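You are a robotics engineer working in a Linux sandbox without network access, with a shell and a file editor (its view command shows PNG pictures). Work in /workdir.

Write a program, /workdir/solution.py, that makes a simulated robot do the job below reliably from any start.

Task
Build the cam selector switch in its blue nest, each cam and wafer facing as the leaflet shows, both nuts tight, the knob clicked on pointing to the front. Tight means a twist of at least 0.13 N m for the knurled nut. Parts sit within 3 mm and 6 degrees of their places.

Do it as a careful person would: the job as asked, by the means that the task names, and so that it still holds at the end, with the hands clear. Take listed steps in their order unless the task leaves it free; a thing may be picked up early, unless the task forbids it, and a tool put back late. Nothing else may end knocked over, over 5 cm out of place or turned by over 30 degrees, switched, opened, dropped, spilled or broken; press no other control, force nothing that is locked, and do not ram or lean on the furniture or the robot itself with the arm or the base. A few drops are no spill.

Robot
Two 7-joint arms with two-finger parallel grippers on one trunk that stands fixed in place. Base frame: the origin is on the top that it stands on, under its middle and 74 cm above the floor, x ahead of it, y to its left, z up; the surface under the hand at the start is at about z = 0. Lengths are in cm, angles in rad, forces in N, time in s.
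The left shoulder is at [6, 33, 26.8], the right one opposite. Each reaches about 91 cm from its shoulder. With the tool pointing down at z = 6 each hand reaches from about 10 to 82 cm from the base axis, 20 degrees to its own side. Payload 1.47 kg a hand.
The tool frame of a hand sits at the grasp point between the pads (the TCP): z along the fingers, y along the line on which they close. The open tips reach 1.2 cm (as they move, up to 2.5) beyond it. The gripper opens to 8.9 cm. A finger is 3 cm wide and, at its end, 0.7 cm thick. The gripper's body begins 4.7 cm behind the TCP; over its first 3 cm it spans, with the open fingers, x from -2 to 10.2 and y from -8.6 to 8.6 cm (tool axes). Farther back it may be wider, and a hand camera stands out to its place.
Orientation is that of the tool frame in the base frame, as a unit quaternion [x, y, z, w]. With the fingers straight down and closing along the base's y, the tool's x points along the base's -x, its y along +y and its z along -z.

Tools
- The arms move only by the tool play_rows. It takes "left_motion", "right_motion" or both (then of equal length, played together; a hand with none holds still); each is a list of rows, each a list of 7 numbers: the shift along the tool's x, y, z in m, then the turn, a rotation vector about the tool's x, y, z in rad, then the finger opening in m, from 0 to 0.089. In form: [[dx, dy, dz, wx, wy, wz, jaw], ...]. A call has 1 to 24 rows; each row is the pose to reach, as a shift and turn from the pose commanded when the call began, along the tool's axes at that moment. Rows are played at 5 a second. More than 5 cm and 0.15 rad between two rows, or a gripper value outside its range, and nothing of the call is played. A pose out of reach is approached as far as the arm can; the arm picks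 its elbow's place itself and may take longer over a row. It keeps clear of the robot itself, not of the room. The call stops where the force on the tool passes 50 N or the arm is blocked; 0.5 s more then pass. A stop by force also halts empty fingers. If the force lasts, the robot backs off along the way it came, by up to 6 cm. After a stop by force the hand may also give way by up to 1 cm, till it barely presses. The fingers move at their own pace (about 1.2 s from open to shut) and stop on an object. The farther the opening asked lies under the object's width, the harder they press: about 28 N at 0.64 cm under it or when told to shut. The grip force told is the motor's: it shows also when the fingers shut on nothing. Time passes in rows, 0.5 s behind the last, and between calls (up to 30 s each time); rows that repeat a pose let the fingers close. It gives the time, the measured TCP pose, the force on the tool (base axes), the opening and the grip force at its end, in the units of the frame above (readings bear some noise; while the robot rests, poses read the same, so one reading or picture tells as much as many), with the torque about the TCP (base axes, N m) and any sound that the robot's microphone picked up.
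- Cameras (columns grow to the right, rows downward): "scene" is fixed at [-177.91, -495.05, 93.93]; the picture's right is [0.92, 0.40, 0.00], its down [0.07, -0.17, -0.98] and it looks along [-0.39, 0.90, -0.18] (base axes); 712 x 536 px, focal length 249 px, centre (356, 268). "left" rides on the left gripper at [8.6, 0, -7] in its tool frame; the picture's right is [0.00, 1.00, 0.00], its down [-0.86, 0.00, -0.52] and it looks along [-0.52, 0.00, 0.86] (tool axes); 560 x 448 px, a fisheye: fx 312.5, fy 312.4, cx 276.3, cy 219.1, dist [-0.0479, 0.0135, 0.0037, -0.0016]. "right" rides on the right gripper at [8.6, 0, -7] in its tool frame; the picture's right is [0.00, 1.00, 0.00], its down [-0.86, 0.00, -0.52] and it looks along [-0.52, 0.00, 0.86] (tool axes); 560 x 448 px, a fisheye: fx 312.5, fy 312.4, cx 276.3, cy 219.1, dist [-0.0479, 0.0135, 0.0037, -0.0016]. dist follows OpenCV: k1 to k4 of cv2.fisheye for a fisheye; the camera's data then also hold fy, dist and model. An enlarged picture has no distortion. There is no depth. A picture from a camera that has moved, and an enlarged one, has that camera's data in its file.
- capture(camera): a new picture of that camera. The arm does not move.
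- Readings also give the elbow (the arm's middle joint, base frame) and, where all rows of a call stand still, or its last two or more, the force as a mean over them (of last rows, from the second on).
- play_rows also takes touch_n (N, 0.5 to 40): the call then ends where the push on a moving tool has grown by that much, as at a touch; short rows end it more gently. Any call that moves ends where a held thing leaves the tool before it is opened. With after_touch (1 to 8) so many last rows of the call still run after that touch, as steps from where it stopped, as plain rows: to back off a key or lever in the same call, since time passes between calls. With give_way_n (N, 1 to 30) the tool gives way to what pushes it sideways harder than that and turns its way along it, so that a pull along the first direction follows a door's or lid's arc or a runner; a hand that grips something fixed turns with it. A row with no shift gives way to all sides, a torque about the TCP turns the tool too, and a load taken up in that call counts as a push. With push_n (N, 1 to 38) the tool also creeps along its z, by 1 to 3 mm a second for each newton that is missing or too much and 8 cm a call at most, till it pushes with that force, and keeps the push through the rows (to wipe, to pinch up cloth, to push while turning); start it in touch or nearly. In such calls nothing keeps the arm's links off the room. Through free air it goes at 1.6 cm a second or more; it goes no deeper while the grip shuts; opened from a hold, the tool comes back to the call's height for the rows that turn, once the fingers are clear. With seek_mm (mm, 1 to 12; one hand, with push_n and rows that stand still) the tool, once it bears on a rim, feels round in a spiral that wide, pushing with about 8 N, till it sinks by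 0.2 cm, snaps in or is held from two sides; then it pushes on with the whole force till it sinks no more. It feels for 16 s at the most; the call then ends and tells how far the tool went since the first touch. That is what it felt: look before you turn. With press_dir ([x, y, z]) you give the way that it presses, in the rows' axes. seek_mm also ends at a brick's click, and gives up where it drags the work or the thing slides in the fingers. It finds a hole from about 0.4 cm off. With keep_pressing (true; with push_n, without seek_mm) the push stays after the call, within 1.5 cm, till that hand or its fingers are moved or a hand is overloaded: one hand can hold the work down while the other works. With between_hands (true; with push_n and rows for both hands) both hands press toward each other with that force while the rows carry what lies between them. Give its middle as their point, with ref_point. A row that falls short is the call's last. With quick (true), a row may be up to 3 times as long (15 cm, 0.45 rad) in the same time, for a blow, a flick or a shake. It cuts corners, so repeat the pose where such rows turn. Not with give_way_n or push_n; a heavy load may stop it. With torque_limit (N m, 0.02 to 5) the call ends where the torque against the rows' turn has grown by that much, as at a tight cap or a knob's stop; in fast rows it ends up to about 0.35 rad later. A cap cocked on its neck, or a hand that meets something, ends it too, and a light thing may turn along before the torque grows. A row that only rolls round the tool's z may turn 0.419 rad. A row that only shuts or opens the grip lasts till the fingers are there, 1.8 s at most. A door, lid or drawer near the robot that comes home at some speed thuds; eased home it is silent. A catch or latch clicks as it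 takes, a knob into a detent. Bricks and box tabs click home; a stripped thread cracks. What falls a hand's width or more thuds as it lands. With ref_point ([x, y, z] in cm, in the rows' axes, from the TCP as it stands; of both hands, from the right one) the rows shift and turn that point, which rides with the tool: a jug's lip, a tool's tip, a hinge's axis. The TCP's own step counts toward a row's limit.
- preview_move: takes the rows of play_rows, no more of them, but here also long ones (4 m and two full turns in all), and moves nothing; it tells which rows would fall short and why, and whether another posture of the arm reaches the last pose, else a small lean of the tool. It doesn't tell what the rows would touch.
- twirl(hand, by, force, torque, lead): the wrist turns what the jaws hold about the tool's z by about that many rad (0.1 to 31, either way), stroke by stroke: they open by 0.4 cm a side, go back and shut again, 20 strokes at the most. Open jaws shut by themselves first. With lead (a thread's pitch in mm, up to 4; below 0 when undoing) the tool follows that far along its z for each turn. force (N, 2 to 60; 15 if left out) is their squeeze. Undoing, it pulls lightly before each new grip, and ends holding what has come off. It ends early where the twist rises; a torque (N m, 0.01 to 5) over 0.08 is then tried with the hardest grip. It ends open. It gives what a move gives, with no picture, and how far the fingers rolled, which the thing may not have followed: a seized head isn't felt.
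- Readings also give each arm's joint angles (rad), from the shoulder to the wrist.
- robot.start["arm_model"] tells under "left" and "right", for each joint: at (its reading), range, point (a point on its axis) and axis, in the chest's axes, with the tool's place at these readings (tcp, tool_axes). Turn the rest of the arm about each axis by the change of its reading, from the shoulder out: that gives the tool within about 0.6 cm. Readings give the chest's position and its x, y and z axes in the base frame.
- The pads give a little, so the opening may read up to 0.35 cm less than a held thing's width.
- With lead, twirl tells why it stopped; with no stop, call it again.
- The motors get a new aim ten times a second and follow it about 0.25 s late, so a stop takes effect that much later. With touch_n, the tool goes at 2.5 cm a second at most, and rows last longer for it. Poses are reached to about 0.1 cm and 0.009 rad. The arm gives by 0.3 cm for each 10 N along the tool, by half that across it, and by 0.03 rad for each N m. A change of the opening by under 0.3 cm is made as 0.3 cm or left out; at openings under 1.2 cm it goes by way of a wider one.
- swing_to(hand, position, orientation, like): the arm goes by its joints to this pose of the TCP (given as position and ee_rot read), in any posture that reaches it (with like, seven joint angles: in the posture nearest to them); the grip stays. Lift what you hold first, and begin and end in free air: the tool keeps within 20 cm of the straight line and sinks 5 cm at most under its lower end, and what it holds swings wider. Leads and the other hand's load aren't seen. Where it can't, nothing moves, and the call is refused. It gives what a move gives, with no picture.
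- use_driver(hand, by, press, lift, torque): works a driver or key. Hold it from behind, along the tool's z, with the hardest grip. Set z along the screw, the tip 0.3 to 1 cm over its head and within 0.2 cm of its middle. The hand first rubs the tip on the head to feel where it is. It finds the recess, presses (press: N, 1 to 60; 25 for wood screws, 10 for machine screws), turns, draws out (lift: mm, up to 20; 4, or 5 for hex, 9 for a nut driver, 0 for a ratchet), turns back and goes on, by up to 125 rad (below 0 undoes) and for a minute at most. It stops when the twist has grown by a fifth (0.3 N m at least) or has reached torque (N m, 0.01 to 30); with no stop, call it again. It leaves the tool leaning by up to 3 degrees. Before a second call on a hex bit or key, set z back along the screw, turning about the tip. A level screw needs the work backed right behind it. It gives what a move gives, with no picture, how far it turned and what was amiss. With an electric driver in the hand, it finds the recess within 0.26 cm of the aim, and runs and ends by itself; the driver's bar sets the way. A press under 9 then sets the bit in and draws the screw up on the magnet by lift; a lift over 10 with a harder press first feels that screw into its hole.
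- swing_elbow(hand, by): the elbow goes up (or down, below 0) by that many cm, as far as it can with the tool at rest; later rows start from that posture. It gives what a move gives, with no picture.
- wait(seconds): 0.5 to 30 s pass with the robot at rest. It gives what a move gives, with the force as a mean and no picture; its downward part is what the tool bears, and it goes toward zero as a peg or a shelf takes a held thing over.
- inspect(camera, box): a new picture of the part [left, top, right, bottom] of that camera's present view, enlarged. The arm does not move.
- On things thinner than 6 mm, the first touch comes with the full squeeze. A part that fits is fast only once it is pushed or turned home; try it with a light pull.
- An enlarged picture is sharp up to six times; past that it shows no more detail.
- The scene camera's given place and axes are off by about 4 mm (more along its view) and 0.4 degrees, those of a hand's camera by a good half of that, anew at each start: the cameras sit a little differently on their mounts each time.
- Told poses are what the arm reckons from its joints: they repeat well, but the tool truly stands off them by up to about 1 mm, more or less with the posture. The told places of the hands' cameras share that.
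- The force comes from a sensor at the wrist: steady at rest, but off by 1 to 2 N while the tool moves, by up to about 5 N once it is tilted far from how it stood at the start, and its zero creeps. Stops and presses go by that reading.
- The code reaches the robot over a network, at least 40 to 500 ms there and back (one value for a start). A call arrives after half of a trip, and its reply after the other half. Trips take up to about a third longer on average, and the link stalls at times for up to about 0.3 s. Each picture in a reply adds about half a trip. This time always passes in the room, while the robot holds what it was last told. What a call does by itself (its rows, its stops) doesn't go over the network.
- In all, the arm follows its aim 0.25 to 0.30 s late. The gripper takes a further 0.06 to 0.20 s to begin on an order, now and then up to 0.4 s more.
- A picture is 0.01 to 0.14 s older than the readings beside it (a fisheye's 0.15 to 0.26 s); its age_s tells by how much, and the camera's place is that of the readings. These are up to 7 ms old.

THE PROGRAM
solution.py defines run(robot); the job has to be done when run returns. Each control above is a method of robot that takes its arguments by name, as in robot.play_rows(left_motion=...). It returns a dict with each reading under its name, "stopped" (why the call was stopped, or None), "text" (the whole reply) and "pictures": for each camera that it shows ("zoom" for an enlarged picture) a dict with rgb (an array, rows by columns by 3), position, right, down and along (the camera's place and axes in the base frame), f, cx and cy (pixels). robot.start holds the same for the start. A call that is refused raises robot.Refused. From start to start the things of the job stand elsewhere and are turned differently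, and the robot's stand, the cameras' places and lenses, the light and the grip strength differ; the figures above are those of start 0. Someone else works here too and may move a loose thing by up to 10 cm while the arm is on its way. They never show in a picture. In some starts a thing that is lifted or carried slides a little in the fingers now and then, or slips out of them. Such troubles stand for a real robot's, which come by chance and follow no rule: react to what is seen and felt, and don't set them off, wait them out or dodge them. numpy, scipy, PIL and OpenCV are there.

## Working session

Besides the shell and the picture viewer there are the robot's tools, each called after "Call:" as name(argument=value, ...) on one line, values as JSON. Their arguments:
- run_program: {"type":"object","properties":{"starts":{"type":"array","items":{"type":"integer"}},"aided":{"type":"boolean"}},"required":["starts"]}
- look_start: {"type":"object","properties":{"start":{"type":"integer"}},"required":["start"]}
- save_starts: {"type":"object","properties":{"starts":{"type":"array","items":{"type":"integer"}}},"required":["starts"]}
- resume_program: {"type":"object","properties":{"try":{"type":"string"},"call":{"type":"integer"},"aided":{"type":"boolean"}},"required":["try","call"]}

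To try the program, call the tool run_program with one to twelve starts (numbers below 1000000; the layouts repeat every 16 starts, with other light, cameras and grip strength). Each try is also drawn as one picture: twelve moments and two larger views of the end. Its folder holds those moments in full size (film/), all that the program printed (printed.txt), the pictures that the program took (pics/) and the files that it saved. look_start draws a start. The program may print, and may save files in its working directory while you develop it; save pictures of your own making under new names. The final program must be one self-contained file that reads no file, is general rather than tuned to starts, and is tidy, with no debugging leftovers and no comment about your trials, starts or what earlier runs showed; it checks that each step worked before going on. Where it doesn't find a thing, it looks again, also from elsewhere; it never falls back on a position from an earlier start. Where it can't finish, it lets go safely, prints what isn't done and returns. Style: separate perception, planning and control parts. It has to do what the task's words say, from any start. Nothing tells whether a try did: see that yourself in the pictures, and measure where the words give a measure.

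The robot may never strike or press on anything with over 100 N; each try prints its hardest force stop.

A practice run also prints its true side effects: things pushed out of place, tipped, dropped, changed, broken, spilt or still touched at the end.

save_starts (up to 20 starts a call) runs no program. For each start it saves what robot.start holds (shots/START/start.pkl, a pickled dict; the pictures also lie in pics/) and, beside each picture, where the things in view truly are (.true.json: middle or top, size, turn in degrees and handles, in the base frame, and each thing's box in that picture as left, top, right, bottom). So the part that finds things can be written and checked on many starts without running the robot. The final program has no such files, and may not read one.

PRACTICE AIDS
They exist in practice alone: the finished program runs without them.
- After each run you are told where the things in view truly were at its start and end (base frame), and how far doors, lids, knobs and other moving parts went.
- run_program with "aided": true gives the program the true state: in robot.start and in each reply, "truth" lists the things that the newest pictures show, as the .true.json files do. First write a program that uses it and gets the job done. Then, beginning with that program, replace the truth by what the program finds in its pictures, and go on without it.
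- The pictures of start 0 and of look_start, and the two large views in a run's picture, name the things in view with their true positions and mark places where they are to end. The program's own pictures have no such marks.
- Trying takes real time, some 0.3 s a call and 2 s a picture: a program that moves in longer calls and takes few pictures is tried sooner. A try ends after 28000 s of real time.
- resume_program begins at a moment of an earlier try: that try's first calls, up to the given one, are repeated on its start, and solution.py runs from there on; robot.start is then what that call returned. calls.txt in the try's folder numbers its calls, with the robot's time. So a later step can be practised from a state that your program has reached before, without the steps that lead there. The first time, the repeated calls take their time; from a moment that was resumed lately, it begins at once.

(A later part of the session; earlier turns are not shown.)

```bash
cd /workdir; sed -n '/PICK knob/,$p' runs/021_start41/log.txt | cut -c1-210 | head -50; ls runs/021_start41/*over.jpg | tail -n 40 | head -5
```

```text
PICK knob right [32.908 -45.176 0.013 | yaw -141.38 tilt 0.00 0.00] hold [0.000 0.000 3.035 | yaw 90.00 tilt 0.00 0.00] lean 0.0 cost 2.0
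     l t 825.0 [30.260 -6.230 20.010 | yaw 147.95 tilt -0.33 0.09] miss [-0.079 -0.012 -0.01 ] F [ 0.3 -0.3  0.8] Mz 0.0 gap 8.88 
     swing [-0.    -0.45   0.     2.3    0.     1.292  0.464] off 0.01
     l t 826.9 [40.560 33.110 28.740 | yaw -153.18 tilt 0.03 0.36] miss [-0.029 -0.126  0.058] F [0.  0.2 0. ] Mz 0.01 gap 8.88 
     swing [-1.4    0.35   0.     1.5    0.     1.292  0.   ] off 0.04
     l t 829.2 [15.580 89.900 25.840 | yaw -99.82 tilt -0.06 0.25] miss [ 0.052 -0.229  0.014] F [ 0.4 -0.2  0.6] Mz -0.01 gap 8.88 
     swing [-0.386 -0.589 -0.036  2.653 -0.023  1.077 -2.65 ] off 0.05
     r t 833.7 [32.960 -45.180 19.970 | yaw -51.44 tilt -0.10 0.05] miss [-0.035  0.038  0.03 ] F [0.6 0.8 0.4] Mz -0.01 gap 8.84 
     r t 835.8 [32.930 -45.210 6.530 | yaw -51.44 tilt 0.05 -0.15] miss [-0.04  -0.004  0.017] F [0.7 0.5 0. ] Mz 0.0 gap 4.52 
  lying [32.912 -45.200 -0.015 | yaw -142.26 tilt 0.00 0.00] share 0.96
     snap s047_pick
     r t 836.9 [32.920 -45.240 5.500 | yaw -52.31 tilt 0.00 -0.26] miss [-0.036 -0.018  0.02 ] F [0.7 0.7 0.3] Mz 0.0 gap 4.52 
     r t 839.3 [32.870 -45.240 3.030 | yaw -52.31 tilt 0.10 -0.05] miss [-0.006 -0.058 -0.01 ] F [0.4 0.7 0.4] Mz 0.0 gap 4.52 
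     r t 840.9 [32.920 -45.240 3.040 | yaw -52.31 tilt 0.05 -0.15] miss [-0.036 -0.018 -0.02 ] F [0.8 0.6 0.5] Mz 0.0 gap 3.6 
     r t 842.5 [32.890 -45.200 6.020 | yaw -52.31 tilt 0.10 -0.05] miss [ 0.013 -0.018 -0.   ] F [ 0.1  0.5 -0.1] Mz 0.01 gap 3.6 
     r t 844.9 [32.920 -45.200 20.020 | yaw -52.31 tilt 0.05 -0.15] miss [-0.005  0.006 -0.02 ] F [0.2 0.5 0.3] Mz -0.01 gap 3.6 
     swing [ 0.819 -0.242  0.063  2.378  0.022  1.008 -2.25 ] off 0.0
     r t 847.8 [30.500 -3.010 19.950 | yaw -1.38 tilt 0.23 -0.00] miss [-0.051 -0.027  0.05 ] F [0.4 0.6 0.2] Mz 0.01 gap 3.6 
     r t 848.9 [30.500 -2.970 15.990 | yaw -1.38 tilt 0.23 -0.00] miss [-0.05   0.013  0.036] F [0.5 0.4 0.1] Mz 0.0 gap 3.6 
     r t 849.9 [30.480 -3.040 16.010 | yaw -1.26 tilt 0.23 -0.00] miss [-0.032 -0.058  0.016] F [0.3 0.5 0.1] Mz 0.0 gap 3.6 
  held share 0.96 change [ 0.001  0.067 -0.064  0.005 -0.001 -0.004] dev [0.015 0.004 0.015 0.003 0.004 0.003]
  anchor [30.399 -2.988 1.271 | yaw -91.25 tilt 0.07 0.04] share 0.00 dev [0.15  0.15  0.08  0.005 0.005 0.02 ]
     snap s048_over
     r t 851.1 [30.480 -3.050 16.010 | yaw -1.26 tilt 0.23 -0.00] miss [-0.083 -0.064  0.08 ] F [0.4 0.4 0. ] Mz -0.01 gap 3.6 
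  held share 0.96 change [ 0.003  0.012 -0.012  0.002 -0.    -0.   ] dev [0.015 0.004 0.016 0.003 0.004 0.003]
  anchor [30.399 -2.988 1.271 | yaw -91.25 tilt 0.07 0.04] share 0.00 dev [0.15  0.15  0.08  0.005 0.005 0.02 ]
     snap s049_over
     r t 852.3 [30.480 -3.050 16.010 | yaw -1.26 tilt 0.23 -0.00] miss [-0.087 -0.067  0.092] F [0.5 0.5 0.1] Mz 0.0 gap 3.6 
  held share 0.93 change [ 0.     0.003  0.001  0.001  0.    -0.001] dev [0.015 0.004 0.016 0.003 0.004 0.003]
  anchor [30.399 -2.988 1.271 | yaw -91.25 tilt 0.07 0.04] share 0.00 dev [0.15  0.15  0.08  0.005 0.005 0.02 ]
     snap s050_over
     r t 853.5 [30.480 -3.050 16.010 | yaw -1.26 tilt 0.23 -0.00] miss [-0.086 -0.069  0.091] F [0.3 0.5 0. ] Mz 0.0 gap 3.6 
  held share 0.95 change [-0.002  0.003  0.001  0.002  0.001  0.   ] dev [0.015 0.004 0.016 0.003 0.004 0.003]
  anchor [30.399 -2.988 1.271 | yaw -91.25 tilt 0.07 0.04] share 0.00 dev [0.15  0.15  0.08  0.005 0.005 0.02 ]
     snap s051_over
TROUBLE the knob could not be lined up
     r t 856.6 [27.020 16.560 6.130 | yaw -1.38 tilt 0.46 -0.23] miss [-0.034  0.06  -0.   ] F [0.6 0.6 0.7] Mz 0.01 gap 3.6 
     r t 857.4 [27.030 16.450 6.040 | yaw -1.38 tilt 0.46 -0.23] miss [-0.047 -0.05   0.09 ] F [0.4 0.7 0.1] Mz 0.0 gap 3.6 
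  held share 0.94 change [-0.001 -0.026  0.03  -0.002 -0.001  0.001] dev [0.015 0.004 0.016 0.003 0.004 0.003]
     r t 858.8 [27.000 16.470 4.070 | yaw -1.38 tilt 0.11 -0.35] miss [ 0.003 -0.027  0.03 ] F [ 0.2  0.7 -0.1] Mz 0.01 gap 3.6 
     r t 860.6 [27.030 16.460 3.050 | yaw -1.38 tilt 0.11 -0.35] miss [-0.027 -0.036 -0.05 ] F [0.2 0.2 2.2] Mz 0.0 gap 3.6 
     r t 861.8 [27.020 16.450 2.960 | yaw -1.38 tilt 0.11 -0.23] miss [-0.018 -0.046  0.04 ] F [0.3 0.6 0.1] Mz 0.0 gap 4.0 
     r t 863.8 [27.150 16.380 19.990 | yaw -1.38 tilt 0.11 -0.35] miss [-0.085 -0.065  0.009] F [0.2 0.4 0.4] Mz 0.0 gap 4.0 
PICK knob right [27.032 16.473 -0.050 | yaw -91.39 tilt -0.10 -0.18] hold [0.000 0.000 3.035 | yaw 90.00 tilt 0.00 0.00] lean 0.0 cost 0.8
     swing [ 0.944  0.25   0.248  1.819 -0.069  1.078 -1.9  ] off 0.03
     r t 864.6 [27.020 16.340 19.940 | yaw -1.38 tilt 0.11 -0.35] miss [-0.025 -0.071  0.06 ] F [0.2 0.4 0.2] Mz 0.0 gap 4.0 
     r t 866.7 [27.040 16.360 6.450 | yaw -1.26 tilt -0.12 -0.11] miss [-0.022 -0.092  0.034] F [0.1 0.9 0.4] Mz 0.0 gap 4.52 
  lying [26.933 16.467 0.069 | yaw -91.38 tilt 0.00 0.00] share 0.97
     snap s052_pick
     r t 867.8 [26.970 16.390 5.550 | yaw -1.26 tilt -0.12 -0.11] miss [-0.039 -0.076  0.053] F [0.3 0.5 0.2] Mz -0.01 gap 4.52 
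runs/021_start41/s058_over.jpg
runs/021_start41/s059_over.jpg
runs/021_start41/s060_over.jpg
runs/021_start41/s061_over.jpg
runs/021_start41/s063_over.jpg
```

```bash
cd /workdir; for s in 36 38; do echo == $s; sed -n '/PICK red cam/,$p' runs/021_start$s/log.txt | grep -v "^     [lr] t" | cut -c1-300 | head -46; done
```

```text
== 36
PICK red cam left [15.085 -34.696 0.110 | yaw 108.50 tilt 0.00 0.00] hold [0.335 -0.788 3.085 | yaw 90.00 tilt -0.00 -27.47] lean 0.5 cost 17.5
     swing [0.931 0.824 0.357 1.031 0.245 1.359 1.45 ] off 0.03
     preview left hand would fall short: row 1 (row 1: the arm would meet the robot's body; short by 2.8 cm and 0.0 rad; no clear posture reaches the last pose from here)
     swing [ 0.637  1.018  1.013  1.028 -0.314  1.37   1.7  ] off 0.06
     preview left hand would fall short: row 1 (row 1: the arm would meet the robot's body; short by 2.8 cm and 0.0 rad; no clear posture reaches the last pose from here)
     no route [ 0.661  0.993  0.953  1.025 -0.26   1.367  1.681] [-2.354 -0.881 -2.502  1.036  0.022  1.342  1.55 ] None
TROUBLE the left arm did not get to the red cam
PICK red cam right [15.085 -34.696 0.110 | yaw 108.50 tilt 0.00 0.00] hold [-0.576 -0.333 3.105 | yaw 30.00 tilt -28.02 -16.18] lean 0.6 cost 23.9
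     swing [-0.156 -0.45   0.     2.3    0.     1.292  0.   ] off 0.03
     swing [-1.4    0.35   0.     1.5    0.     1.292  0.   ] off 0.04
     swing [-1.909 -0.907  1.099  2.428  0.497  1.854 -0.55 ] off 0.08
     preview right hand would fall short: row 1 (row 1: the arm would meet the robot's body; short by 3.7 cm and 0.0 rad; no clear posture reaches the last pose from here; it does with the tool turned by [-0.332, 0.279, 0.297] rad about the base axes)
     no route [-1.845 -0.822  1.066  2.438  0.461  1.812 -0.482] [ 1.233  0.907 -2.043  2.428  0.497  1.854 -0.55 ] None
     swing [ 0.863 -1.15  -1.152  2.429 -0.493  1.849  1.   ] off 0.09
     preview right hand would fall short: row 1 (row 1: the arm would meet the robot's body; short by 2.4 cm and 0.0 rad; no clear posture reaches the last pose from here; it does with the tool turned by [-0.332, 0.279, 0.297] rad about the base axes)
TROUBLE the right arm did not get to the red cam
PICK red cam left [15.085 -34.696 0.110 | yaw 108.50 tilt 0.00 0.00] hold [0.335 -0.547 3.057 | yaw 90.00 tilt -0.00 -22.31] lean 0.4 cost 25.9
     swing [-1.4    0.35   0.     1.5    0.     1.292  0.   ] off 0.04
     swing [-0.112 -0.45   0.     2.3    0.     1.292  0.   ] off 0.0
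     swing refused [22.246 -31.946 20.000 | yaw -161.50 tilt 21.16 7.08] [-0.115 -0.447  0.     2.297  0.     1.293 -0.002] [0.966 0.804 0.406 1.057 0.115 1.321 1.55 ] it found no way there; nothing moved
     swing [ 0.53  -0.45   0.     2.3    0.     1.292  0.   ] off 0.01
     swing refused [22.246 -31.946 20.000 | yaw -161.50 tilt 21.16 7.08] [ 0.531 -0.447  0.002  2.297 -0.002  1.297 -0.003] [0.966 0.804 0.406 1.057 0.115 1.321 1.55 ] it found no way there; nothing moved
     swing [ 0.855 -0.45   0.     2.3    0.     1.292  0.   ] off 0.02
     swing refused [22.246 -31.946 20.000 | yaw -161.50 tilt 21.16 7.08] [ 0.833 -0.452  0.021  2.302  0.005  1.293 -0.009] [0.966 0.804 0.406 1.057 0.115 1.321 1.55 ] it found no way there; nothing moved
     swing [ 0.861 -0.45   0.     2.3    0.     1.292  1.55 ] off 0.04
     swing refused [22.246 -31.946 20.000 | yaw -161.50 tilt 21.16 7.08] [ 0.819 -0.452  0.035  2.302  0.016  1.293  1.536] [0.966 0.804 0.406 1.057 0.115 1.321 1.55 ] it found no way there; nothing moved
     swing [ 1.176 -0.45   0.     2.3    0.     1.292  1.536] off 0.05
     swing refused [22.246 -31.946 20.000 | yaw -161.50 tilt 21.16 7.08] [ 1.122 -0.452  0.047  2.3    0.017  1.293  1.52 ] [0.966 0.804 0.406 1.057 0.115 1.321 1.55 ] it found no way there; nothing moved
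     swing [-0.    -0.45   0.     2.3    0.     1.292  1.52 ] off 0.02
     swing refused [22.246 -31.946 20.000 | yaw -161.50 tilt 21.16 7.08] [-0.016 -0.45   0.016  2.299  0.007  1.292  1.517] [ 0.679  1.013  1.056  1.043 -0.445  1.373  1.8  ] it found no way there; nothing moved
     swing [ 0.005 -0.45   0.     2.3    0.     1.292  1.8  ] off 0.02
     swing refused [22.246 -31.946 20.000 | yaw -161.50 tilt 21.16 7.08] [-0.019 -0.45   0.021  2.3    0.01   1.292  1.792] [ 0.679  1.013  1.056  1.043 -0.445  1.373  1.8  ] it found no way there; nothing moved
     swing [ 0.578 -0.45   0.     2.3    0.     1.292  1.792] off 0.02
     swing refused [22.246 -31.946 20.000 | yaw -161.50 tilt 21.16 7.08] [ 0.595 -0.45  -0.016  2.3   -0.005  1.292  1.799] [ 0.679  1.013  1.056  1.043 -0.445  1.373  1.8  ] it found no way there; nothing moved
     swing [ 0.574 -0.45   0.     2.3    0.     1.292  0.   ] off 0.01
     swing refused [22.246 -31.946 20.000 | yaw -161.50 tilt 21.16 7.08] [ 0.585 -0.45  -0.012  2.3   -0.005  1.292  0.003] [ 0.679  1.013  1.056  1.043 -0.445  1.373  1.8  ] it found no way there; nothing moved
     swing [-0.    -0.45   0.     2.3    0.     1.292  0.003] off 0.01
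     swing refused [22.246 -31.946 20.000 | yaw -161.50 tilt 21.16 7.08] [ 0.007 -0.449 -0.003  2.299 -0.003  1.293  0.003] [ 0.679  1.013  1.056  1.043 -0.445  1.373  1.8  ] it found no way there; nothing moved
     no route [ 0.007 -0.449 -0.003  2.299 -0.003  1.293  0.003] [-2.249 -0.831 -2.595  1.058  0.006  1.317  1.6  ] None
TROUBLE the left arm did not get to the red cam
PICK red cam right [15.085 -34.696 0.110 | yaw 108.50 tilt 0.00 0.00] hold [-0.615 -0.255 3.106 | yaw 22.50 tilt -29.89 -12.38] lean 0.6 cost 26.6
     swing [-1.4    0.35   0.     1.5    0.     1.292  0.   ] off 0.03
     swing [-2.013 -0.948  1.092  2.439  0.521  1.884 -0.55 ] off 0.08
     preview right hand would fall short: row 1 (row 1: the arm would meet the robot's body; short by 3.9 cm and 0.0 rad; no clear posture reaches the last pose from here)
     no route [-1.948 -0.864  1.059  2.452  0.487  1.836 -0.476] [ 1.051  1.071 -2.024  2.426  0.566  1.952 -0.65 ] None
     swing [ 0.79  -1.242 -1.149  2.441 -0.515  1.876  1.1  ] off 0.06
== 38
PICK red cam left [8.596 -24.823 0.045 | yaw -54.05 tilt 0.00 0.00] hold [-0.694 0.400 3.108 | yaw -30.00 tilt -23.79 13.73] lean 0.5 cost 16.9
     swing [ 1.13  -0.45   0.     2.3    0.     1.292  0.   ] off 0.03
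     swing [ 2.175 -0.233 -0.661  2.52  -0.481  0.338 -2.7  ] off 0.06
     preview left hand would fall short: row 1 (row 1: the arm would meet the robot's body; short by 0.9 cm and 0.0 rad; no clear posture reaches the last pose from here; it does with the tool turned by [-0.017, 0.227, -0.122] rad about the base axes)
     swing [ 1.583 -0.191 -0.047  2.539 -0.141  0.298 -2.95 ] off 0.01
     preview left hand would fall short: row 1 (row 1: the arm would meet the robot's body; short by 0.9 cm and 0.0 rad; no clear posture reaches the last pose from here; it does with the tool turned by [-0.017, 0.227, -0.122] rad about the base axes)
TROUBLE the left arm did not get to the red cam
PICK red cam left [8.596 -24.823 0.045 | yaw -54.05 tilt 0.00 0.00] hold [0.336 0.651 3.284 | yaw -90.00 tilt 0.00 32.35] lean 0.6 cost 26.1
     swing [ 1.533 -0.45   0.     2.3    0.     1.292  0.   ] off 0.05
     swing [ 1.285  0.153 -0.173  2.036  0.761  0.993  1.3  ] off 0.1
     preview left hand would fall short: row 1 (row 1: the arm would meet the robot's body; short by 4.4 cm and 0.0 rad; no clear posture reaches the last pose from here)
     swing [ 2.009  0.257 -0.965  2.016  0.932  1.115  1.2  ] off 0.05
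     preview left hand would fall short: row 1 (row 1: the arm would meet the robot's body; short by 4.4 cm and 0.0 rad; no clear posture reaches the last pose from here)
     swing [ 1.136 -0.45   0.     2.3    0.     1.292  1.21 ] off 0.05
     swing [0.462 0.189 0.697 2.053 0.605 0.909 1.4  ] off 0.02
     preview left hand would fall short: row 1 (row 1: the arm would meet the robot's body; short by 4.4 cm and 0.0 rad; no clear posture reaches the last pose from here)
TROUBLE the left arm did not get to the red cam
PICK red cam right [8.596 -24.823 0.045 | yaw -54.05 tilt 0.00 0.00] hold [-0.576 0.333 3.105 | yaw -30.00 tilt -28.02 16.18] lean 0.6 cost 26.2
     swing [-0.145 -0.45   0.     2.3    0.     1.292  1.396] off 0.04
     swing [-1.4    0.35   0.     1.5    0.     1.292  0.   ] off 0.04
     no route [-1.372  0.353 -0.04   1.499  0.017  1.292 -0.01 ] [-0.329  0.808  2.087  2.446 -0.432  1.793  0.5  ] None
     no route [-1.372  0.353 -0.04   1.499  0.017  1.292 -0.01 ] [ 0.031  1.423  2.008  2.38  -0.642  2.134  1.   ] None
TROUBLE the right arm did not get to the red cam
PICK red cam left [8.596 -24.823 0.045 | yaw -54.05 tilt 0.00 0.00] hold [0.336 0.788 3.085 | yaw -90.00 tilt 0.00 27.47] lean 0.5 cost 28.5
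     swing [-1.4    0.35   0.     1.5    0.     1.292  0.   ] off 0.04
     swing [-0.099 -0.45   0.     2.3    0.     1.292  0.   ] off 0.0
     swing [ 1.305  0.16  -0.113  2.008  0.634  0.945  1.45 ] off 0.06
     preview left hand would fall short: row 1 (row 1: the arm would meet the robot's body; short by 4.8 cm and 0.0 rad; no clear posture reaches the last pose from here)
     swing [0.597 0.191 0.637 2.022 0.483 0.882 1.55 ] off 0.01
     preview left hand would fall short: row 1 (row 1: the arm would meet the robot's body; short by 4.8 cm and 0.0 rad; no clear posture reaches the last pose from here)
     swing [ 1.976  0.235 -0.84   1.99   0.795  1.036  1.35 ] off 0.01
     preview left hand would fall short: row 1 (row 1: the arm would meet the robot's body; short by 4.8 cm and 0.0 rad; no clear posture reaches the last pose from here)
TROUBLE the left arm did not get to the red cam
PICK red cam left [8.596 -24.823 0.045 | yaw -54.05 tilt 0.00 0.00] hold [-0.694 0.400 3.108 | yaw -30.00 tilt -23.79 13.73] lean 0.5 cost 33.2
     swing [ 1.472 -0.45   0.     2.3    0.     1.292  0.   ] off 0.05
     swing [ 2.175 -0.233 -0.661  2.52  -0.481  0.338 -2.7  ] off 0.08
     preview left hand would fall short: row 1 (row 1: the arm would meet the robot's body; short by 0.9 cm and 0.0 rad; no clear posture reaches the last pose from here; it does with the tool turned by [-0.017, 0.227, -0.122] rad about the base axes)
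     swing [ 1.583 -0.191 -0.047  2.539 -0.141  0.298 -2.95 ] off 0.03
     preview left hand would fall short: row 1 (row 1: the arm would meet the robot's body; short by 0.9 cm and 0.0 rad; no clear posture reaches the last pose from here; it does with the tool turned by [-0.017, 0.227, -0.122] rad about the base axes)
TROUBLE the left arm did not get to the red cam
PICK red cam right [8.596 -24.823 0.045 | yaw -54.05 tilt 0.00 0.00] hold [0.336 0.651 3.284 | yaw -90.00 tilt 0.00 32.35] lean 0.6 cost 35.2
     swing [-0.    -0.45   0.     2.3    0.     1.292  0.   ] off 0.0
     swing [-1.4    0.35   0.     1.5    0.     1.292  0.   ] off 0.04
     swing [-1.399 -0.45   0.     2.3    0.     1.292 -0.01 ] off 0.05
     swing [-0.631 -1.104  1.109  2.443  0.558  1.958 -0.7  ] off 0.05
     preview right hand would fall short: row 1 (row 1: the arm would meet the robot's body; short by 5.3 cm and 0.0 rad; no clear posture reaches the last pose from here)
```

```bash
cd /workdir; ls; wc -l dev/src/*.py dev/*.py; cat dev/build.sh
```

```text
__pycache__
dev
pics
runs
shots
solution.py
start0
    89 dev/src/00_head.py
   223 dev/src/10_shapes.py
   192 dev/src/20_fit.py
   217 dev/src/22_detect.py
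    81 dev/src/24_scene.py
   183 dev/src/30_kin.py
   211 dev/src/32_plan.py
   191 dev/src/40_arm.py
   426 dev/src/50_job.py
    17 dev/data.py
    36 dev/dbg.py
    49 dev/dims.py
    51 dev/dims_parts.py
     3 dev/env.py
    54 dev/exp1.py
    50 dev/exp2.py
    70 dev/exp3.py
    35 dev/exp4.py
    36 dev/kin0.py
    55 dev/lib0.py
    15 dev/mont.py
    20 dev/rect.py
    10 dev/sn.py
    26 dev/test_detect.py
    26 dev/test_fit.py
    34 dev/test_plan.py
  2400 total
#!/bin/bash
# usage: build.sh [extra dev files] | build.sh final
cd /workdir
if [ "$1" = final ]; then cat dev/src/*.py | grep -v DBG > solution.py
else cat dev/src/*.py dev/dbg.py "$@" > solution.py; fi
python3 -m py_compile solution.py && wc -l solution.py
```

```bash
cd /workdir; cat dev/src/00_head.py dev/src/10_shapes.py dev/src/20_fit.py
```

```text
"""Builds the cam selector switch in its nest with two arms and their hand cameras.

Lengths are in cm and angles in rad. A pose is a 4 x 4 matrix in the base frame.
The file has five parts: geometry, shapes, perception, planning and control.
"""
import itertools
from dataclasses import dataclass

import cv2
import numpy as np
from scipy import fft, ndimage
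from scipy.sparse import csgraph
from scipy.spatial import ConvexHull
from scipy.spatial.transform import Rotation

# ======================================================================================
# Geometry
# ======================================================================================


def wrap(angle):
    return (angle + np.pi) % (2 * np.pi) - np.pi


def rot_z(angle):
    c, s, o = np.cos(angle), np.sin(angle), np.zeros(np.shape(angle))
    return np.stack([c, -s, o, s, c, o, o, o, o + 1], -1).reshape(o.shape + (3, 3))


def rot_y(angle):
    c, s, o = np.cos(angle), np.sin(angle), np.zeros(np.shape(angle))
    return np.stack([c, o, s, o, o + 1, o, -s, o, c], -1).reshape(o.shape + (3, 3))


def frame(position=(0, 0, 0), rotation=np.eye(3)):
    pose = np.eye(4)
    pose[:3, :3], pose[:3, 3] = rotation, position
    return pose


def level(x=0.0, y=0.0, z=0.0, yaw=0.0):
    return frame((x, y, z), rot_z(yaw))


def twist(six):
    """The pose given by a shift and a rotation vector."""
    return frame(six[:3], Rotation.from_rotvec(six[3:]).as_matrix())


def untwist(pose):
    return np.r_[pose[:3, 3], Rotation.from_matrix(pose[:3, :3]).as_rotvec()]


def inverse(pose):
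    return frame(-pose[:3, :3].T @ pose[:3, 3], pose[:3, :3].T)


def apply(pose, points):
    return np.asarray(points, float) @ pose[:3, :3].T + pose[:3, 3]


def raised(pose, height):
    return level(z=height) @ pose


def yaw_of(pose):
    return np.arctan2(pose[1, 0] - pose[0, 1], pose[0, 0] + pose[1, 1])


def tilt_of(pose):
    return np.arccos(np.clip(pose[2, 2], -1, 1))


def flattened(pose):
    return level(*pose[:3, 3], yaw_of(pose))


def apart(a, b):
    """Level distance between two poses."""
    return np.linalg.norm(a[:2, 3] - b[:2, 3])


def unit(vectors):
    return vectors / np.maximum(np.linalg.norm(vectors, axis=-1, keepdims=True), 1e-9)


DOWN = frame(rotation=np.diag([-1.0, 1.0, -1.0]))  # tool pointing down, its camera toward -x


# ======================================================================================
# Shapes: the parts, the furniture and the gripper as convex solids and drawn outlines
# ======================================================================================


class Solid:
    """A convex body with its edges and the faces that meet in them."""

    def __init__(self, corners):
        corners = np.asarray(corners, float)
        hull = ConvexHull(corners)
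        self.corners = corners[hull.vertices]
        self.planes = np.unique(hull.equations.round(6), axis=0)
        edges = [(*corners[np.delete(hull.simplices[i], k)], hull.equations[i, :3], hull.equations[j, :3])
                 for i, others in enumerate(hull.neighbors) for k, j in enumerate(others)
                 if i < j and hull.equations[i, :3] @ hull.equations[j, :3] < 0.9999]
        self.edges = np.array(edges)

    def distance(self, points):
        """A lower bound of the distance; below 0 inside."""
        return (points @ self.planes[:, :3].T + self.planes[:, 3]).max(-1)

    def hides(self, points, eye, margin):
        """Whether the body, grown by the margin, stands between the points and the eye."""
        outside = points @ self.planes[:, :3].T + self.planes[:, 3] - margin
        rate = (eye - points) @ self.planes[:, :3].T
        rate = np.where(np.abs(rate) < 1e-9, 1e-9, rate)
        crossing = -outside / rate
        enters = np.where(rate < 0, crossing, 0).max(1)
        leaves = np.where(rate > 0, crossing, 1).min(1)
        return np.maximum(enters, 0) < np.minimum(leaves, 1)


def rectangle(x0, x1, y0, y1):
    return np.array([(x0, y0), (x1, y0), (x1, y1), (x0, y1)], float)


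def circle(radius, x=0.0, y=0.0, sides=24):
    angles = np.arange(sides) * 2 * np.pi / sides
    return np.c_[x + radius * np.cos(angles), y + radius * np.sin(angles)]


def at_height(outline, z):
    return np.c_[outline, np.full(len(outline), z)]


def loft(*sections):
    return Solid(np.vstack([at_height(outline, z) for outline, z in sections]))


def prism(outline, z0, z1):
    return loft((outline, z0), (outline, z1))


def box(x0, x1, y0, y1, z0, z1):
    return prism(rectangle(x0, x1, y0, y1), z0, z1)


def square(half):
    return rectangle(-half, half, -half, half)


class Shape:
    """A rigid thing: solids, marks on its upper faces, and bulk whose edges are not matched."""

    def __init__(self, solids, marks=(), bulk=(), spacing=0.15):
        self.solids = list(solids) + list(bulk)
        self.corners = np.vstack([solid.corners for solid in self.solids])
        self.low, self.high = self.corners.min(0), self.corners.max(0)
        self.radius = np.linalg.norm(self.corners[:, :2], axis=1).max()
        self.middle = (self.low + self.high) / 2
        self.extent = np.linalg.norm(self.corners - self.middle, axis=1).max()
        cloud = np.vstack([self._sample(solid.edges, spacing)[:, 0] for solid in self.solids] + [self.corners])
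        self.cloud = cloud[np.unique((cloud / spacing).round(), axis=0, return_index=True)[1]]
        up = np.array([0, 0, 1.0])
        samples = [self._sample([(a, b, up, up) for a, b in zip(mark, np.roll(mark, -1, 0))], spacing)
                   for mark in marks]
        for solid in solids:
            own = self._sample(solid.edges, spacing)
            for other in self.solids:
                if other is not solid:
                    own = own[other.distance(own[:, 0]) > 0.02]
            samples.append(own)
        samples = np.concatenate(samples) if samples else np.zeros((0, 4, 3))
        self.points, self.tangents, self.faces = samples[:, 0], samples[:, 1], samples[:, 2:]
        bend = (self.faces[:, 0] * self.faces[:, 1]).sum(1)
        self.drawn = (bend < 0.75) | (bend > 0.99999)

    @staticmethod
    def _sample(edges, spacing):
        samples = []
        for a, b, first, second in edges:
            count = max(1, round(np.linalg.norm(b - a) / spacing))
            samples += [(a + (b - a) * (k + 0.5) / count, unit(b - a), first, second) for k in range(count)]
        return np.array(samples)

    def distance(self, points):
        return np.min([solid.distance(points) for solid in self.solids], axis=0)

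    def hides(self, points, eye, margin):
        return np.any([solid.hides(points, eye, margin) for solid in self.solids], axis=0)

    def seen_from(self, eye):
        """Which edge samples show from a point given in the shape's own frame."""
        facing = (self.faces * unit(eye - self.points)[:, None]).sum(2) > 0
        shown = np.flatnonzero((facing[:, 0] != facing[:, 1]) | (facing.all(1) & self.drawn))
        return shown[~self.hides(self.points[shown], eye, -0.01)]


# Each part's frame lies under its axis, on its lowest face. In the finished switch x runs
# along the line of the studs to the viewer's right, and -y is the front.
STUD_X = 3.3
LAYER = 1.1
CAM_HEIGHT = 1.07
NUT_HEIGHT = 1.08
KNOB_HEIGHT = 2.0
PLATE_THICKNESS = 0.22
NEST_TOP = 1.2
DECK_TOP = 2.84
STUD_TOP = 8.5
SHAFT_TOP = 10.2
SIDES = (-1, 1)


def nest_shape():
    bolts = [(5.5 * i, 4.0 * j) for i in SIDES for j in SIDES]
    slab = rectangle(-6.5, 6.5, -5.0, 5.0)
    top = rectangle(-6.305, 6.305, -4.805, 4.805)
    walls = [box(-2.9, 2.7, -2.2, 2.2, NEST_TOP, NEST_TOP + 1.2)]
    heads = [prism(circle(0.42, x, y, 12), NEST_TOP + 0.1, NEST_TOP + 0.48) for x, y in bolts]
    return Shape([loft((slab, 0.15), (slab, NEST_TOP - 0.2), (top, NEST_TOP))],
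                 [at_height(circle(0.528, x, y), NEST_TOP + 0.05) for x, y in bolts], walls + heads, 0.3)


def base_shape():
    """The bulb lies behind it, along +y."""
    deck = loft((rectangle(-4.1, 4.1, -2.2, 2.2), DECK_TOP - 0.04), (rectangle(-4.06, 4.06, -2.16, 2.16), DECK_TOP))
    shaft = loft((square(0.3), DECK_TOP), (square(0.3), SHAFT_TOP - 0.3), (square(0.155), SHAFT_TOP))
    studs = [prism(circle(0.23, i * STUD_X), DECK_TOP, STUD_TOP - 1.2) for i in SIDES]
    threads = [loft((circle(0.25, i * STUD_X), STUD_TOP - 1.2), (circle(0.25, i * STUD_X), STUD_TOP - 0.13),
                    (circle(0.15, i * STUD_X), STUD_TOP)) for i in SIDES]
    bulb = Solid([(i * 2.92, y, z) for i in SIDES for y, z in circle(0.2, 3.7, 0.46, 12)])
    return Shape([deck, shaft, *studs, *threads, bulb], bulk=[box(-2.2, 2.2, -1.7, 1.7, 0, DECK_TOP - 0.1)])


def cam_shape():
    """The lobe points along x."""
    half = np.array([(0.5, 0.96), (1.75, 0.305), (1.826, 0.12)])
    return Shape([prism(circle(1.155), 0, CAM_HEIGHT), prism(np.r_[half, half * (1, -1)], 0, CAM_HEIGHT)],
                 [at_height(square(0.335), CAM_HEIGHT), at_height(circle(0.2, 1.42, sides=12), CAM_HEIGHT + 0.01)],
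                 spacing=0.08)


def wafer_shape():
    """The tabs point along -y."""
    ends = [box(i * 2.42, i * 4.1, -2.43, 2.43, 0, LAYER) for i in SIDES]
    bars = [box(-2.42, 2.42, j * 2.075, j * 2.43, 0, LAYER) for j in SIDES]
    tabs = [box(i * 2.68, i * 3.33, -3.46, -2.43, 0.53, 0.6) for i in SIDES]
    springs = [box(i * 2.15, i * 2.42, -1.45, 1.45, 0.2, 0.95) for i in SIDES]
    return Shape(ends + bars + tabs, [at_height(circle(0.3, i * STUD_X, sides=16), LAYER) for i in SIDES], springs)


def plate_shape():
    sheet = box(-4.1, 4.1, -2.43, 2.43, 0, PLATE_THICKNESS)
    lips = [box(-2.0, 2.0, j * 2.29, j * 2.435, PLATE_THICKNESS, 0.83) for j in SIDES]
    holes = [at_height(circle(0.31, i * STUD_X, sides=16), PLATE_THICKNESS) for i in SIDES]
    return Shape([sheet, prism(circle(0.675), PLATE_THICKNESS, 1.42), *lips], holes + [at_height(circle(0.475), 1.42)])


def nut_shape():
    return Shape([prism(circle(0.97), 0.27, NUT_HEIGHT)], [at_height(circle(0.29, sides=16), NUT_HEIGHT)],
                 [prism(circle(0.5, sides=12), 0, 0.24)], 0.08)


def knob_shape():
    """The pointer lies along -y."""
    return Shape([prism(circle(1.746, sides=36), 0, KNOB_HEIGHT), box(-0.128, 0.128, -1.865, -0.21, 0.2, 2.06)],
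                 spacing=0.1)


def stand_shape():
    """The small H-shaped stand that is bolted down beside the nest."""
    return Shape([box(i * 2.0, i * 2.81, -1.79, 1.79, 0, 0.97) for i in SIDES] + [box(-2, 2, -0.75, 0.75, 0, 0.2)],
                 bulk=[box(-1.4, 1.4, -0.4, 0.4, 0.2, 0.65)])


def leaflet_shape():
    """An easel; its frame lies in the middle of its front edge."""
    easel = Solid([(i * 21.0, y, z) for i in SIDES for y, z in ((0, 0), (15.3, 26.5), (19.3, 0))])
    return Shape([], bulk=[easel], spacing=0.5)


SHAPES = {"nest": nest_shape(), "base": base_shape(), "cam": cam_shape(), "wafer": wafer_shape(),
          "plate": plate_shape(), "nut": nut_shape(), "knob": knob_shape(), "stand": stand_shape(),
          "leaflet": leaflet_shape(),
          "pillar": Shape([], bulk=[prism(circle(6.3), 0, 1.2), prism(circle(4.6, sides=12), 0, 30)], spacing=0.5),
          "pole": Shape([], bulk=[prism(circle(4.8), 0, 8), prism(circle(2.5, -2, sides=8), 8, 30)], spacing=0.5)}

CAMERA_MOUNT = frame((8.575, 0, -7), rot_y(-0.5435) @ rot_z(np.pi / 2))
PALM = (-2.2, 2.2, -5.2, 5.2, -12, -4.7)
CAMERA_BOX = (2.0, 10.3, -4.0, 4.0, -12, -4.7)
WRIST_BOX = (-5.0, 5.0, -7.0, 7.0, -20, -8.0)
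WIDEST = 8.9


def tip_reach(opening):
    """How far the finger tips stand beyond the TCP; they move on a 5.5 cm link."""
    return np.sqrt(5.5 ** 2 - (opening / 2 - 0.9) ** 2) - 3.0


def finger_boxes(opening):
    """The fingers and their links in the tool frame, each as x0, x1, y0, y1, z0, z1."""
    y, z = opening / 2, tip_reach(opening)
    half = [(1.5, y, y + 0.7, z - 4.3, z), (1.0, y, y + 1.35, z - 4.3, z - 1.05),
            (1.0, y, y + 1.7, z - 5.2, z - 3.9), (0.8, y + 0.5, y + 4.3, z - 8.0, z - 5.2)]
    return [(-x, x, j * y0, j * y1, z0, z1) for x, y0, y1, z0, z1 in half for j in SIDES]


def gripper_shape(opening):
    """What of the gripper its camera can see."""
    return Shape([], bulk=[box(*b) for b in finger_boxes(opening) + [PALM]], spacing=9.0)


# ======================================================================================
# Perception
# ======================================================================================


class Picture:
    """A hand camera's picture with its lens, its pose and the tool that carried it."""

    def __init__(self, data, tool, opening, correction):
        self.data, self.opening = data, opening
        self.rgb = data["rgb"].astype(np.float32)
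        axes = Rotation.from_matrix(np.c_[data["right"], data["down"], data["along"]]).as_matrix()
        self.tool = frame(tool[:3, 3], axes @ CAMERA_MOUNT[:3, :3].T)
        self.told = self.tool @ CAMERA_MOUNT
        self.pose = self.told @ correction
        self.gripper = (gripper_shape(opening), self.tool)

    def pixels(self, local):
        """Where points given in the camera's frame show."""
        return lens_pixels(self.data, local)

    def project(self, points):
        return self.pixels(apply(inverse(self.pose), points))

    def holds(self, pixels, border=2):
        rows, columns = self.rgb.shape[:2]
        return ((pixels >= border) & (pixels <= np.array([columns, rows]) - 1 - border)).all(-1)

    def sample(self, pixels):
        pixels = np.asarray(pixels, np.float32)
        grid = pixels.reshape(-1, pixels.shape[-2], 2)
        colours = cv2.remap(self.rgb, grid, None, cv2.INTER_LINEAR, borderMode=cv2.BORDER_REPLICATE)
        return colours.reshape(pixels.shape[:-1] + (3,))

    def shows(self, points, others=()):
        """Which points lie in the picture, hidden neither by the gripper nor by the other things."""
        local = apply(inverse(self.pose), points)
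        shown = self.holds(self.pixels(local)) & (local[:, 2] > 1)
        for (shape, pose), margin in [(self.gripper, 0.08)] + [(other, 0.03) for other in others]:
            back = inverse(pose)
            shown[shown] = ~shape.hides(apply(back, points[shown]), apply(back, self.pose[:3, 3]), margin)
        return shown


def lens_pixels(lens, local):
    across, depth = local[..., :2], local[..., 2:]
    if lens.get("model") == "fisheye":
        radius = np.maximum(np.linalg.norm(across, axis=-1, keepdims=True), 1e-9)
        angle = np.arctan2(radius, depth)
        flat = across / radius * angle * np.polyval([*lens["dist"][::-1], 1.0], angle ** 2)
    else:
        flat = across / np.maximum(depth, 1e-3)
    return flat * (lens["f"], lens.get("fy", lens["f"])) + (lens["cx"], lens["cy"]) - PIXEL_CENTRE


PIXEL_CENTRE = 0.5


def edge_samples(picture, shape, pose, others):
    """The shape's edge samples that show in the picture, with their pixels and unit normals there."""
    shown = shape.seen_from(apply(inverse(pose), picture.pose[:3, 3]))
    shown = shown[picture.shows(apply(pose, shape.points[shown]), others)]
    points = shape.points[shown]
    pixels = picture.project(apply(pose, points))
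    along = unit(picture.project(apply(pose, points + 0.02 * shape.tangents[shown])) - pixels)
    return points, pixels, along @ np.array([[0.0, 1.0], [-1.0, 0.0]])


def find_edges(picture, pixels, normals, reach):
    """For each sample, the offsets along its normal to the four clearest edges, and their weights."""
    steps = np.arange(-int(reach) - 6, int(reach) + 7)
    line = pixels[:, None] + steps[:, None] * normals[:, None]
    along = normals[:, None, ::-1] * (1, -1)
    profile = np.mean([picture.sample(line + k * along) for k in (-2, -1, 0, 1, 2)], axis=0)
    slope = np.linalg.norm(ndimage.gaussian_filter1d(profile, 1.2, axis=1, order=1), axis=2)
    slope /= (ndimage.uniform_filter1d(profile.mean(2), 9, axis=1) + 40) / 140
    peaks = slope * ((slope == ndimage.maximum_filter1d(slope, 3, axis=1)) & (np.abs(steps) <= reach))
    best = np.clip(np.argsort(-peaks, axis=1)[:, :4], 1, len(steps) - 2)
    before, peak, after = (np.take_along_axis(slope, best + k, 1) for k in (-1, 0, 1))
    fraction = 0.5 * (after - before) / np.maximum(2 * peak - before - after, 1e-6)
    weights = np.clip((np.take_along_axis(peaks, best, 1) - 1.8) / 10, 0, 1) ** 0.7
    return steps[best] + np.clip(fraction, -0.5, 0.5), weights


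class EdgeProblem:
    """How the shapes' edges move in the pictures with the parameters, and the edges that lie near them."""

    def __init__(self, views, place, values, spread, reach):
        self.free = np.flatnonzero(spread > 0)
        self.values, self.prior = values[self.free], np.diag(spread[self.free] ** -2.0)
        parts = [(np.zeros((0, len(self.free))), np.zeros((0, 4)), np.zeros((0, 4)), np.zeros(0))]
        for i, (picture, shape, others) in enumerate(views):
            picture.pose, pose = place(values, i)
            points, pixels, normals = edge_samples(picture, shape, pose, others)
            if len(points) < 8:
                continue
            nudged = [place(values + 1e-4 * np.eye(len(values))[k], i) for k in self.free]
            moved = np.array([picture.pixels(apply(inverse(camera) @ thing, points)) for camera, thing in nudged])
            scale = picture.data["f"] / np.linalg.norm(apply(pose, points.mean(0)) - picture.pose[:3, 3])
            parts.append((((moved - pixels) * normals).sum(2).T / 1e-4,
                          *find_edges(picture, pixels, normals, max(5.0, reach * scale)), np.full(len(points), scale)))
        self.slopes, self.offsets, self.weights, self.scales = map(np.concatenate, zip(*parts))

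    def pulls(self, steps, blur):
        """How strongly each edge draws its sample, after each of these steps of the parameters."""
        width = np.maximum(1.2, blur * self.scales)
        misfit = (self.offsets - (steps @ self.slopes.T)[..., None]) / width[:, None]
        return self.weights / (1 + misfit ** 2 / 4) ** 3, width

    def descend(self, steps, blurs):
        """Improves each step while the edges' pull narrows; returns the best one and its information."""
        for blur in blurs:
            pulls, width = self.pulls(steps, blur)
            pulls /= (pulls.sum(2, keepdims=True) + 0.15) * (2 * width[:, None]) ** 2
            information = (pulls.sum(2)[:, None] * self.slopes.T) @ self.slopes + self.prior
            drive = (pulls * self.offsets).sum(2) @ self.slopes - self.prior @ self.values
            steps = np.linalg.solve(information, drive[..., None])[..., 0]
        ends = self.values + steps
        merit = np.log(self.pulls(steps, blurs[-1])[0].max(2) + 0.15).sum(1) / 2 - ((ends @ self.prior) * ends).sum(1)
        return steps[merit.argmax()], information[merit.argmax()]

    def scatter(self, distance, count):
        """No step, and random ones that move the edges by about that many cm."""
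        moves = self.slopes / self.scales[:, None]
        covariance = np.linalg.inv(moves.T @ moves * len(self.free) / len(moves) / distance ** 2 + self.prior)
        steps = np.random.default_rng(0).normal(size=(count, len(self.free))) @ np.linalg.cholesky(covariance).T
        return np.vstack([np.zeros(len(self.free)), steps, -steps])

    def share(self, step):
        near = np.abs(self.offsets - (self.slopes @ step)[:, None]) < np.maximum(2.0, 0.04 * self.scales)[:, None]
        return np.mean((near & (self.weights > 0)).any(1))


def fit_edges(views, place, spread, reach):
    """Fits parameters so that shapes lie on the edges in pictures.

    views lists (picture, shape, other things); place(parameters, i) gives the poses of view i's
    camera and shape; spread says how far each parameter is expected from 0, and reach how far (cm)
    edges may lie from the first guess. Returns the parameters, their deviations and the share of
    the edges that was found.
    """
    spread = np.asarray(spread, float)
    values, deviations = np.zeros(len(spread)), np.zeros(len(spread))
    near = min(reach, 0.4)
    for span, blur, starts in ((reach, reach / 4, 12), (near, 0.05, 20), (near, 0.035, 20), (0.08, 0.025, 0)):
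        problem = EdgeProblem(views, place, values, spread, span)
        if len(problem.slopes) < 20:
            return values, spread, 0.0
        blurs = np.geomspace(blur, max(0.015, blur / 5), 10)
        step, information = problem.descend(problem.scatter(span / 2.5, starts), blurs)
        values[problem.free] += step
    for i, view in enumerate(views):
        view[0].pose = place(values, i)[0]
    deviations[problem.free] = np.sqrt(np.diag(np.linalg.inv(information)))
    return values, deviations, problem.share(step)


@dataclass
class Fit:
    pose: np.ndarray
    share: float
    deviations: np.ndarray


def fit_pose(pictures, shape, guess, spread, reach, others=(), pivot=(0, 0, 0)):
    """The pose near the guess at which the shape matches the pictures.

    spread holds three shifts along the base's axes and three turns about the shape's pivot.
    """
    centre = frame(apply(guess, pivot))

    def pose_of(six):
        return centre @ twist(six) @ inverse(centre) @ guess

    values, deviations, share = fit_edges([(picture, shape, others) for picture in pictures],
                                          lambda six, i: (pictures[i].pose, pose_of(six)), spread, reach)
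    return Fit(pose_of(values), share, deviations)


def fit_camera(high, low, nest, others=()):
    """From views of the nest with the tool rolled, at two heights: the camera's correction, and the nest."""
    pictures = high + low

    def place(values, i):
        drift = level(*values[12:]) if i < len(high) else level()
        return pictures[i].told @ twist(values[:6]), drift @ nest @ twist(values[6:12])

    spread = [0.35] * 3 + [0.008] * 3 + [1.0, 1.0, 0, 0.008, 0.008, 0.1] + [0.1] * 3
    values, deviations, share = fit_edges([(p, SHAPES["nest"], others) for p in pictures], place, spread, 0.8)
    return twist(values[:6]), Fit(flattened(place(values, len(high))[1]), share, deviations)
```

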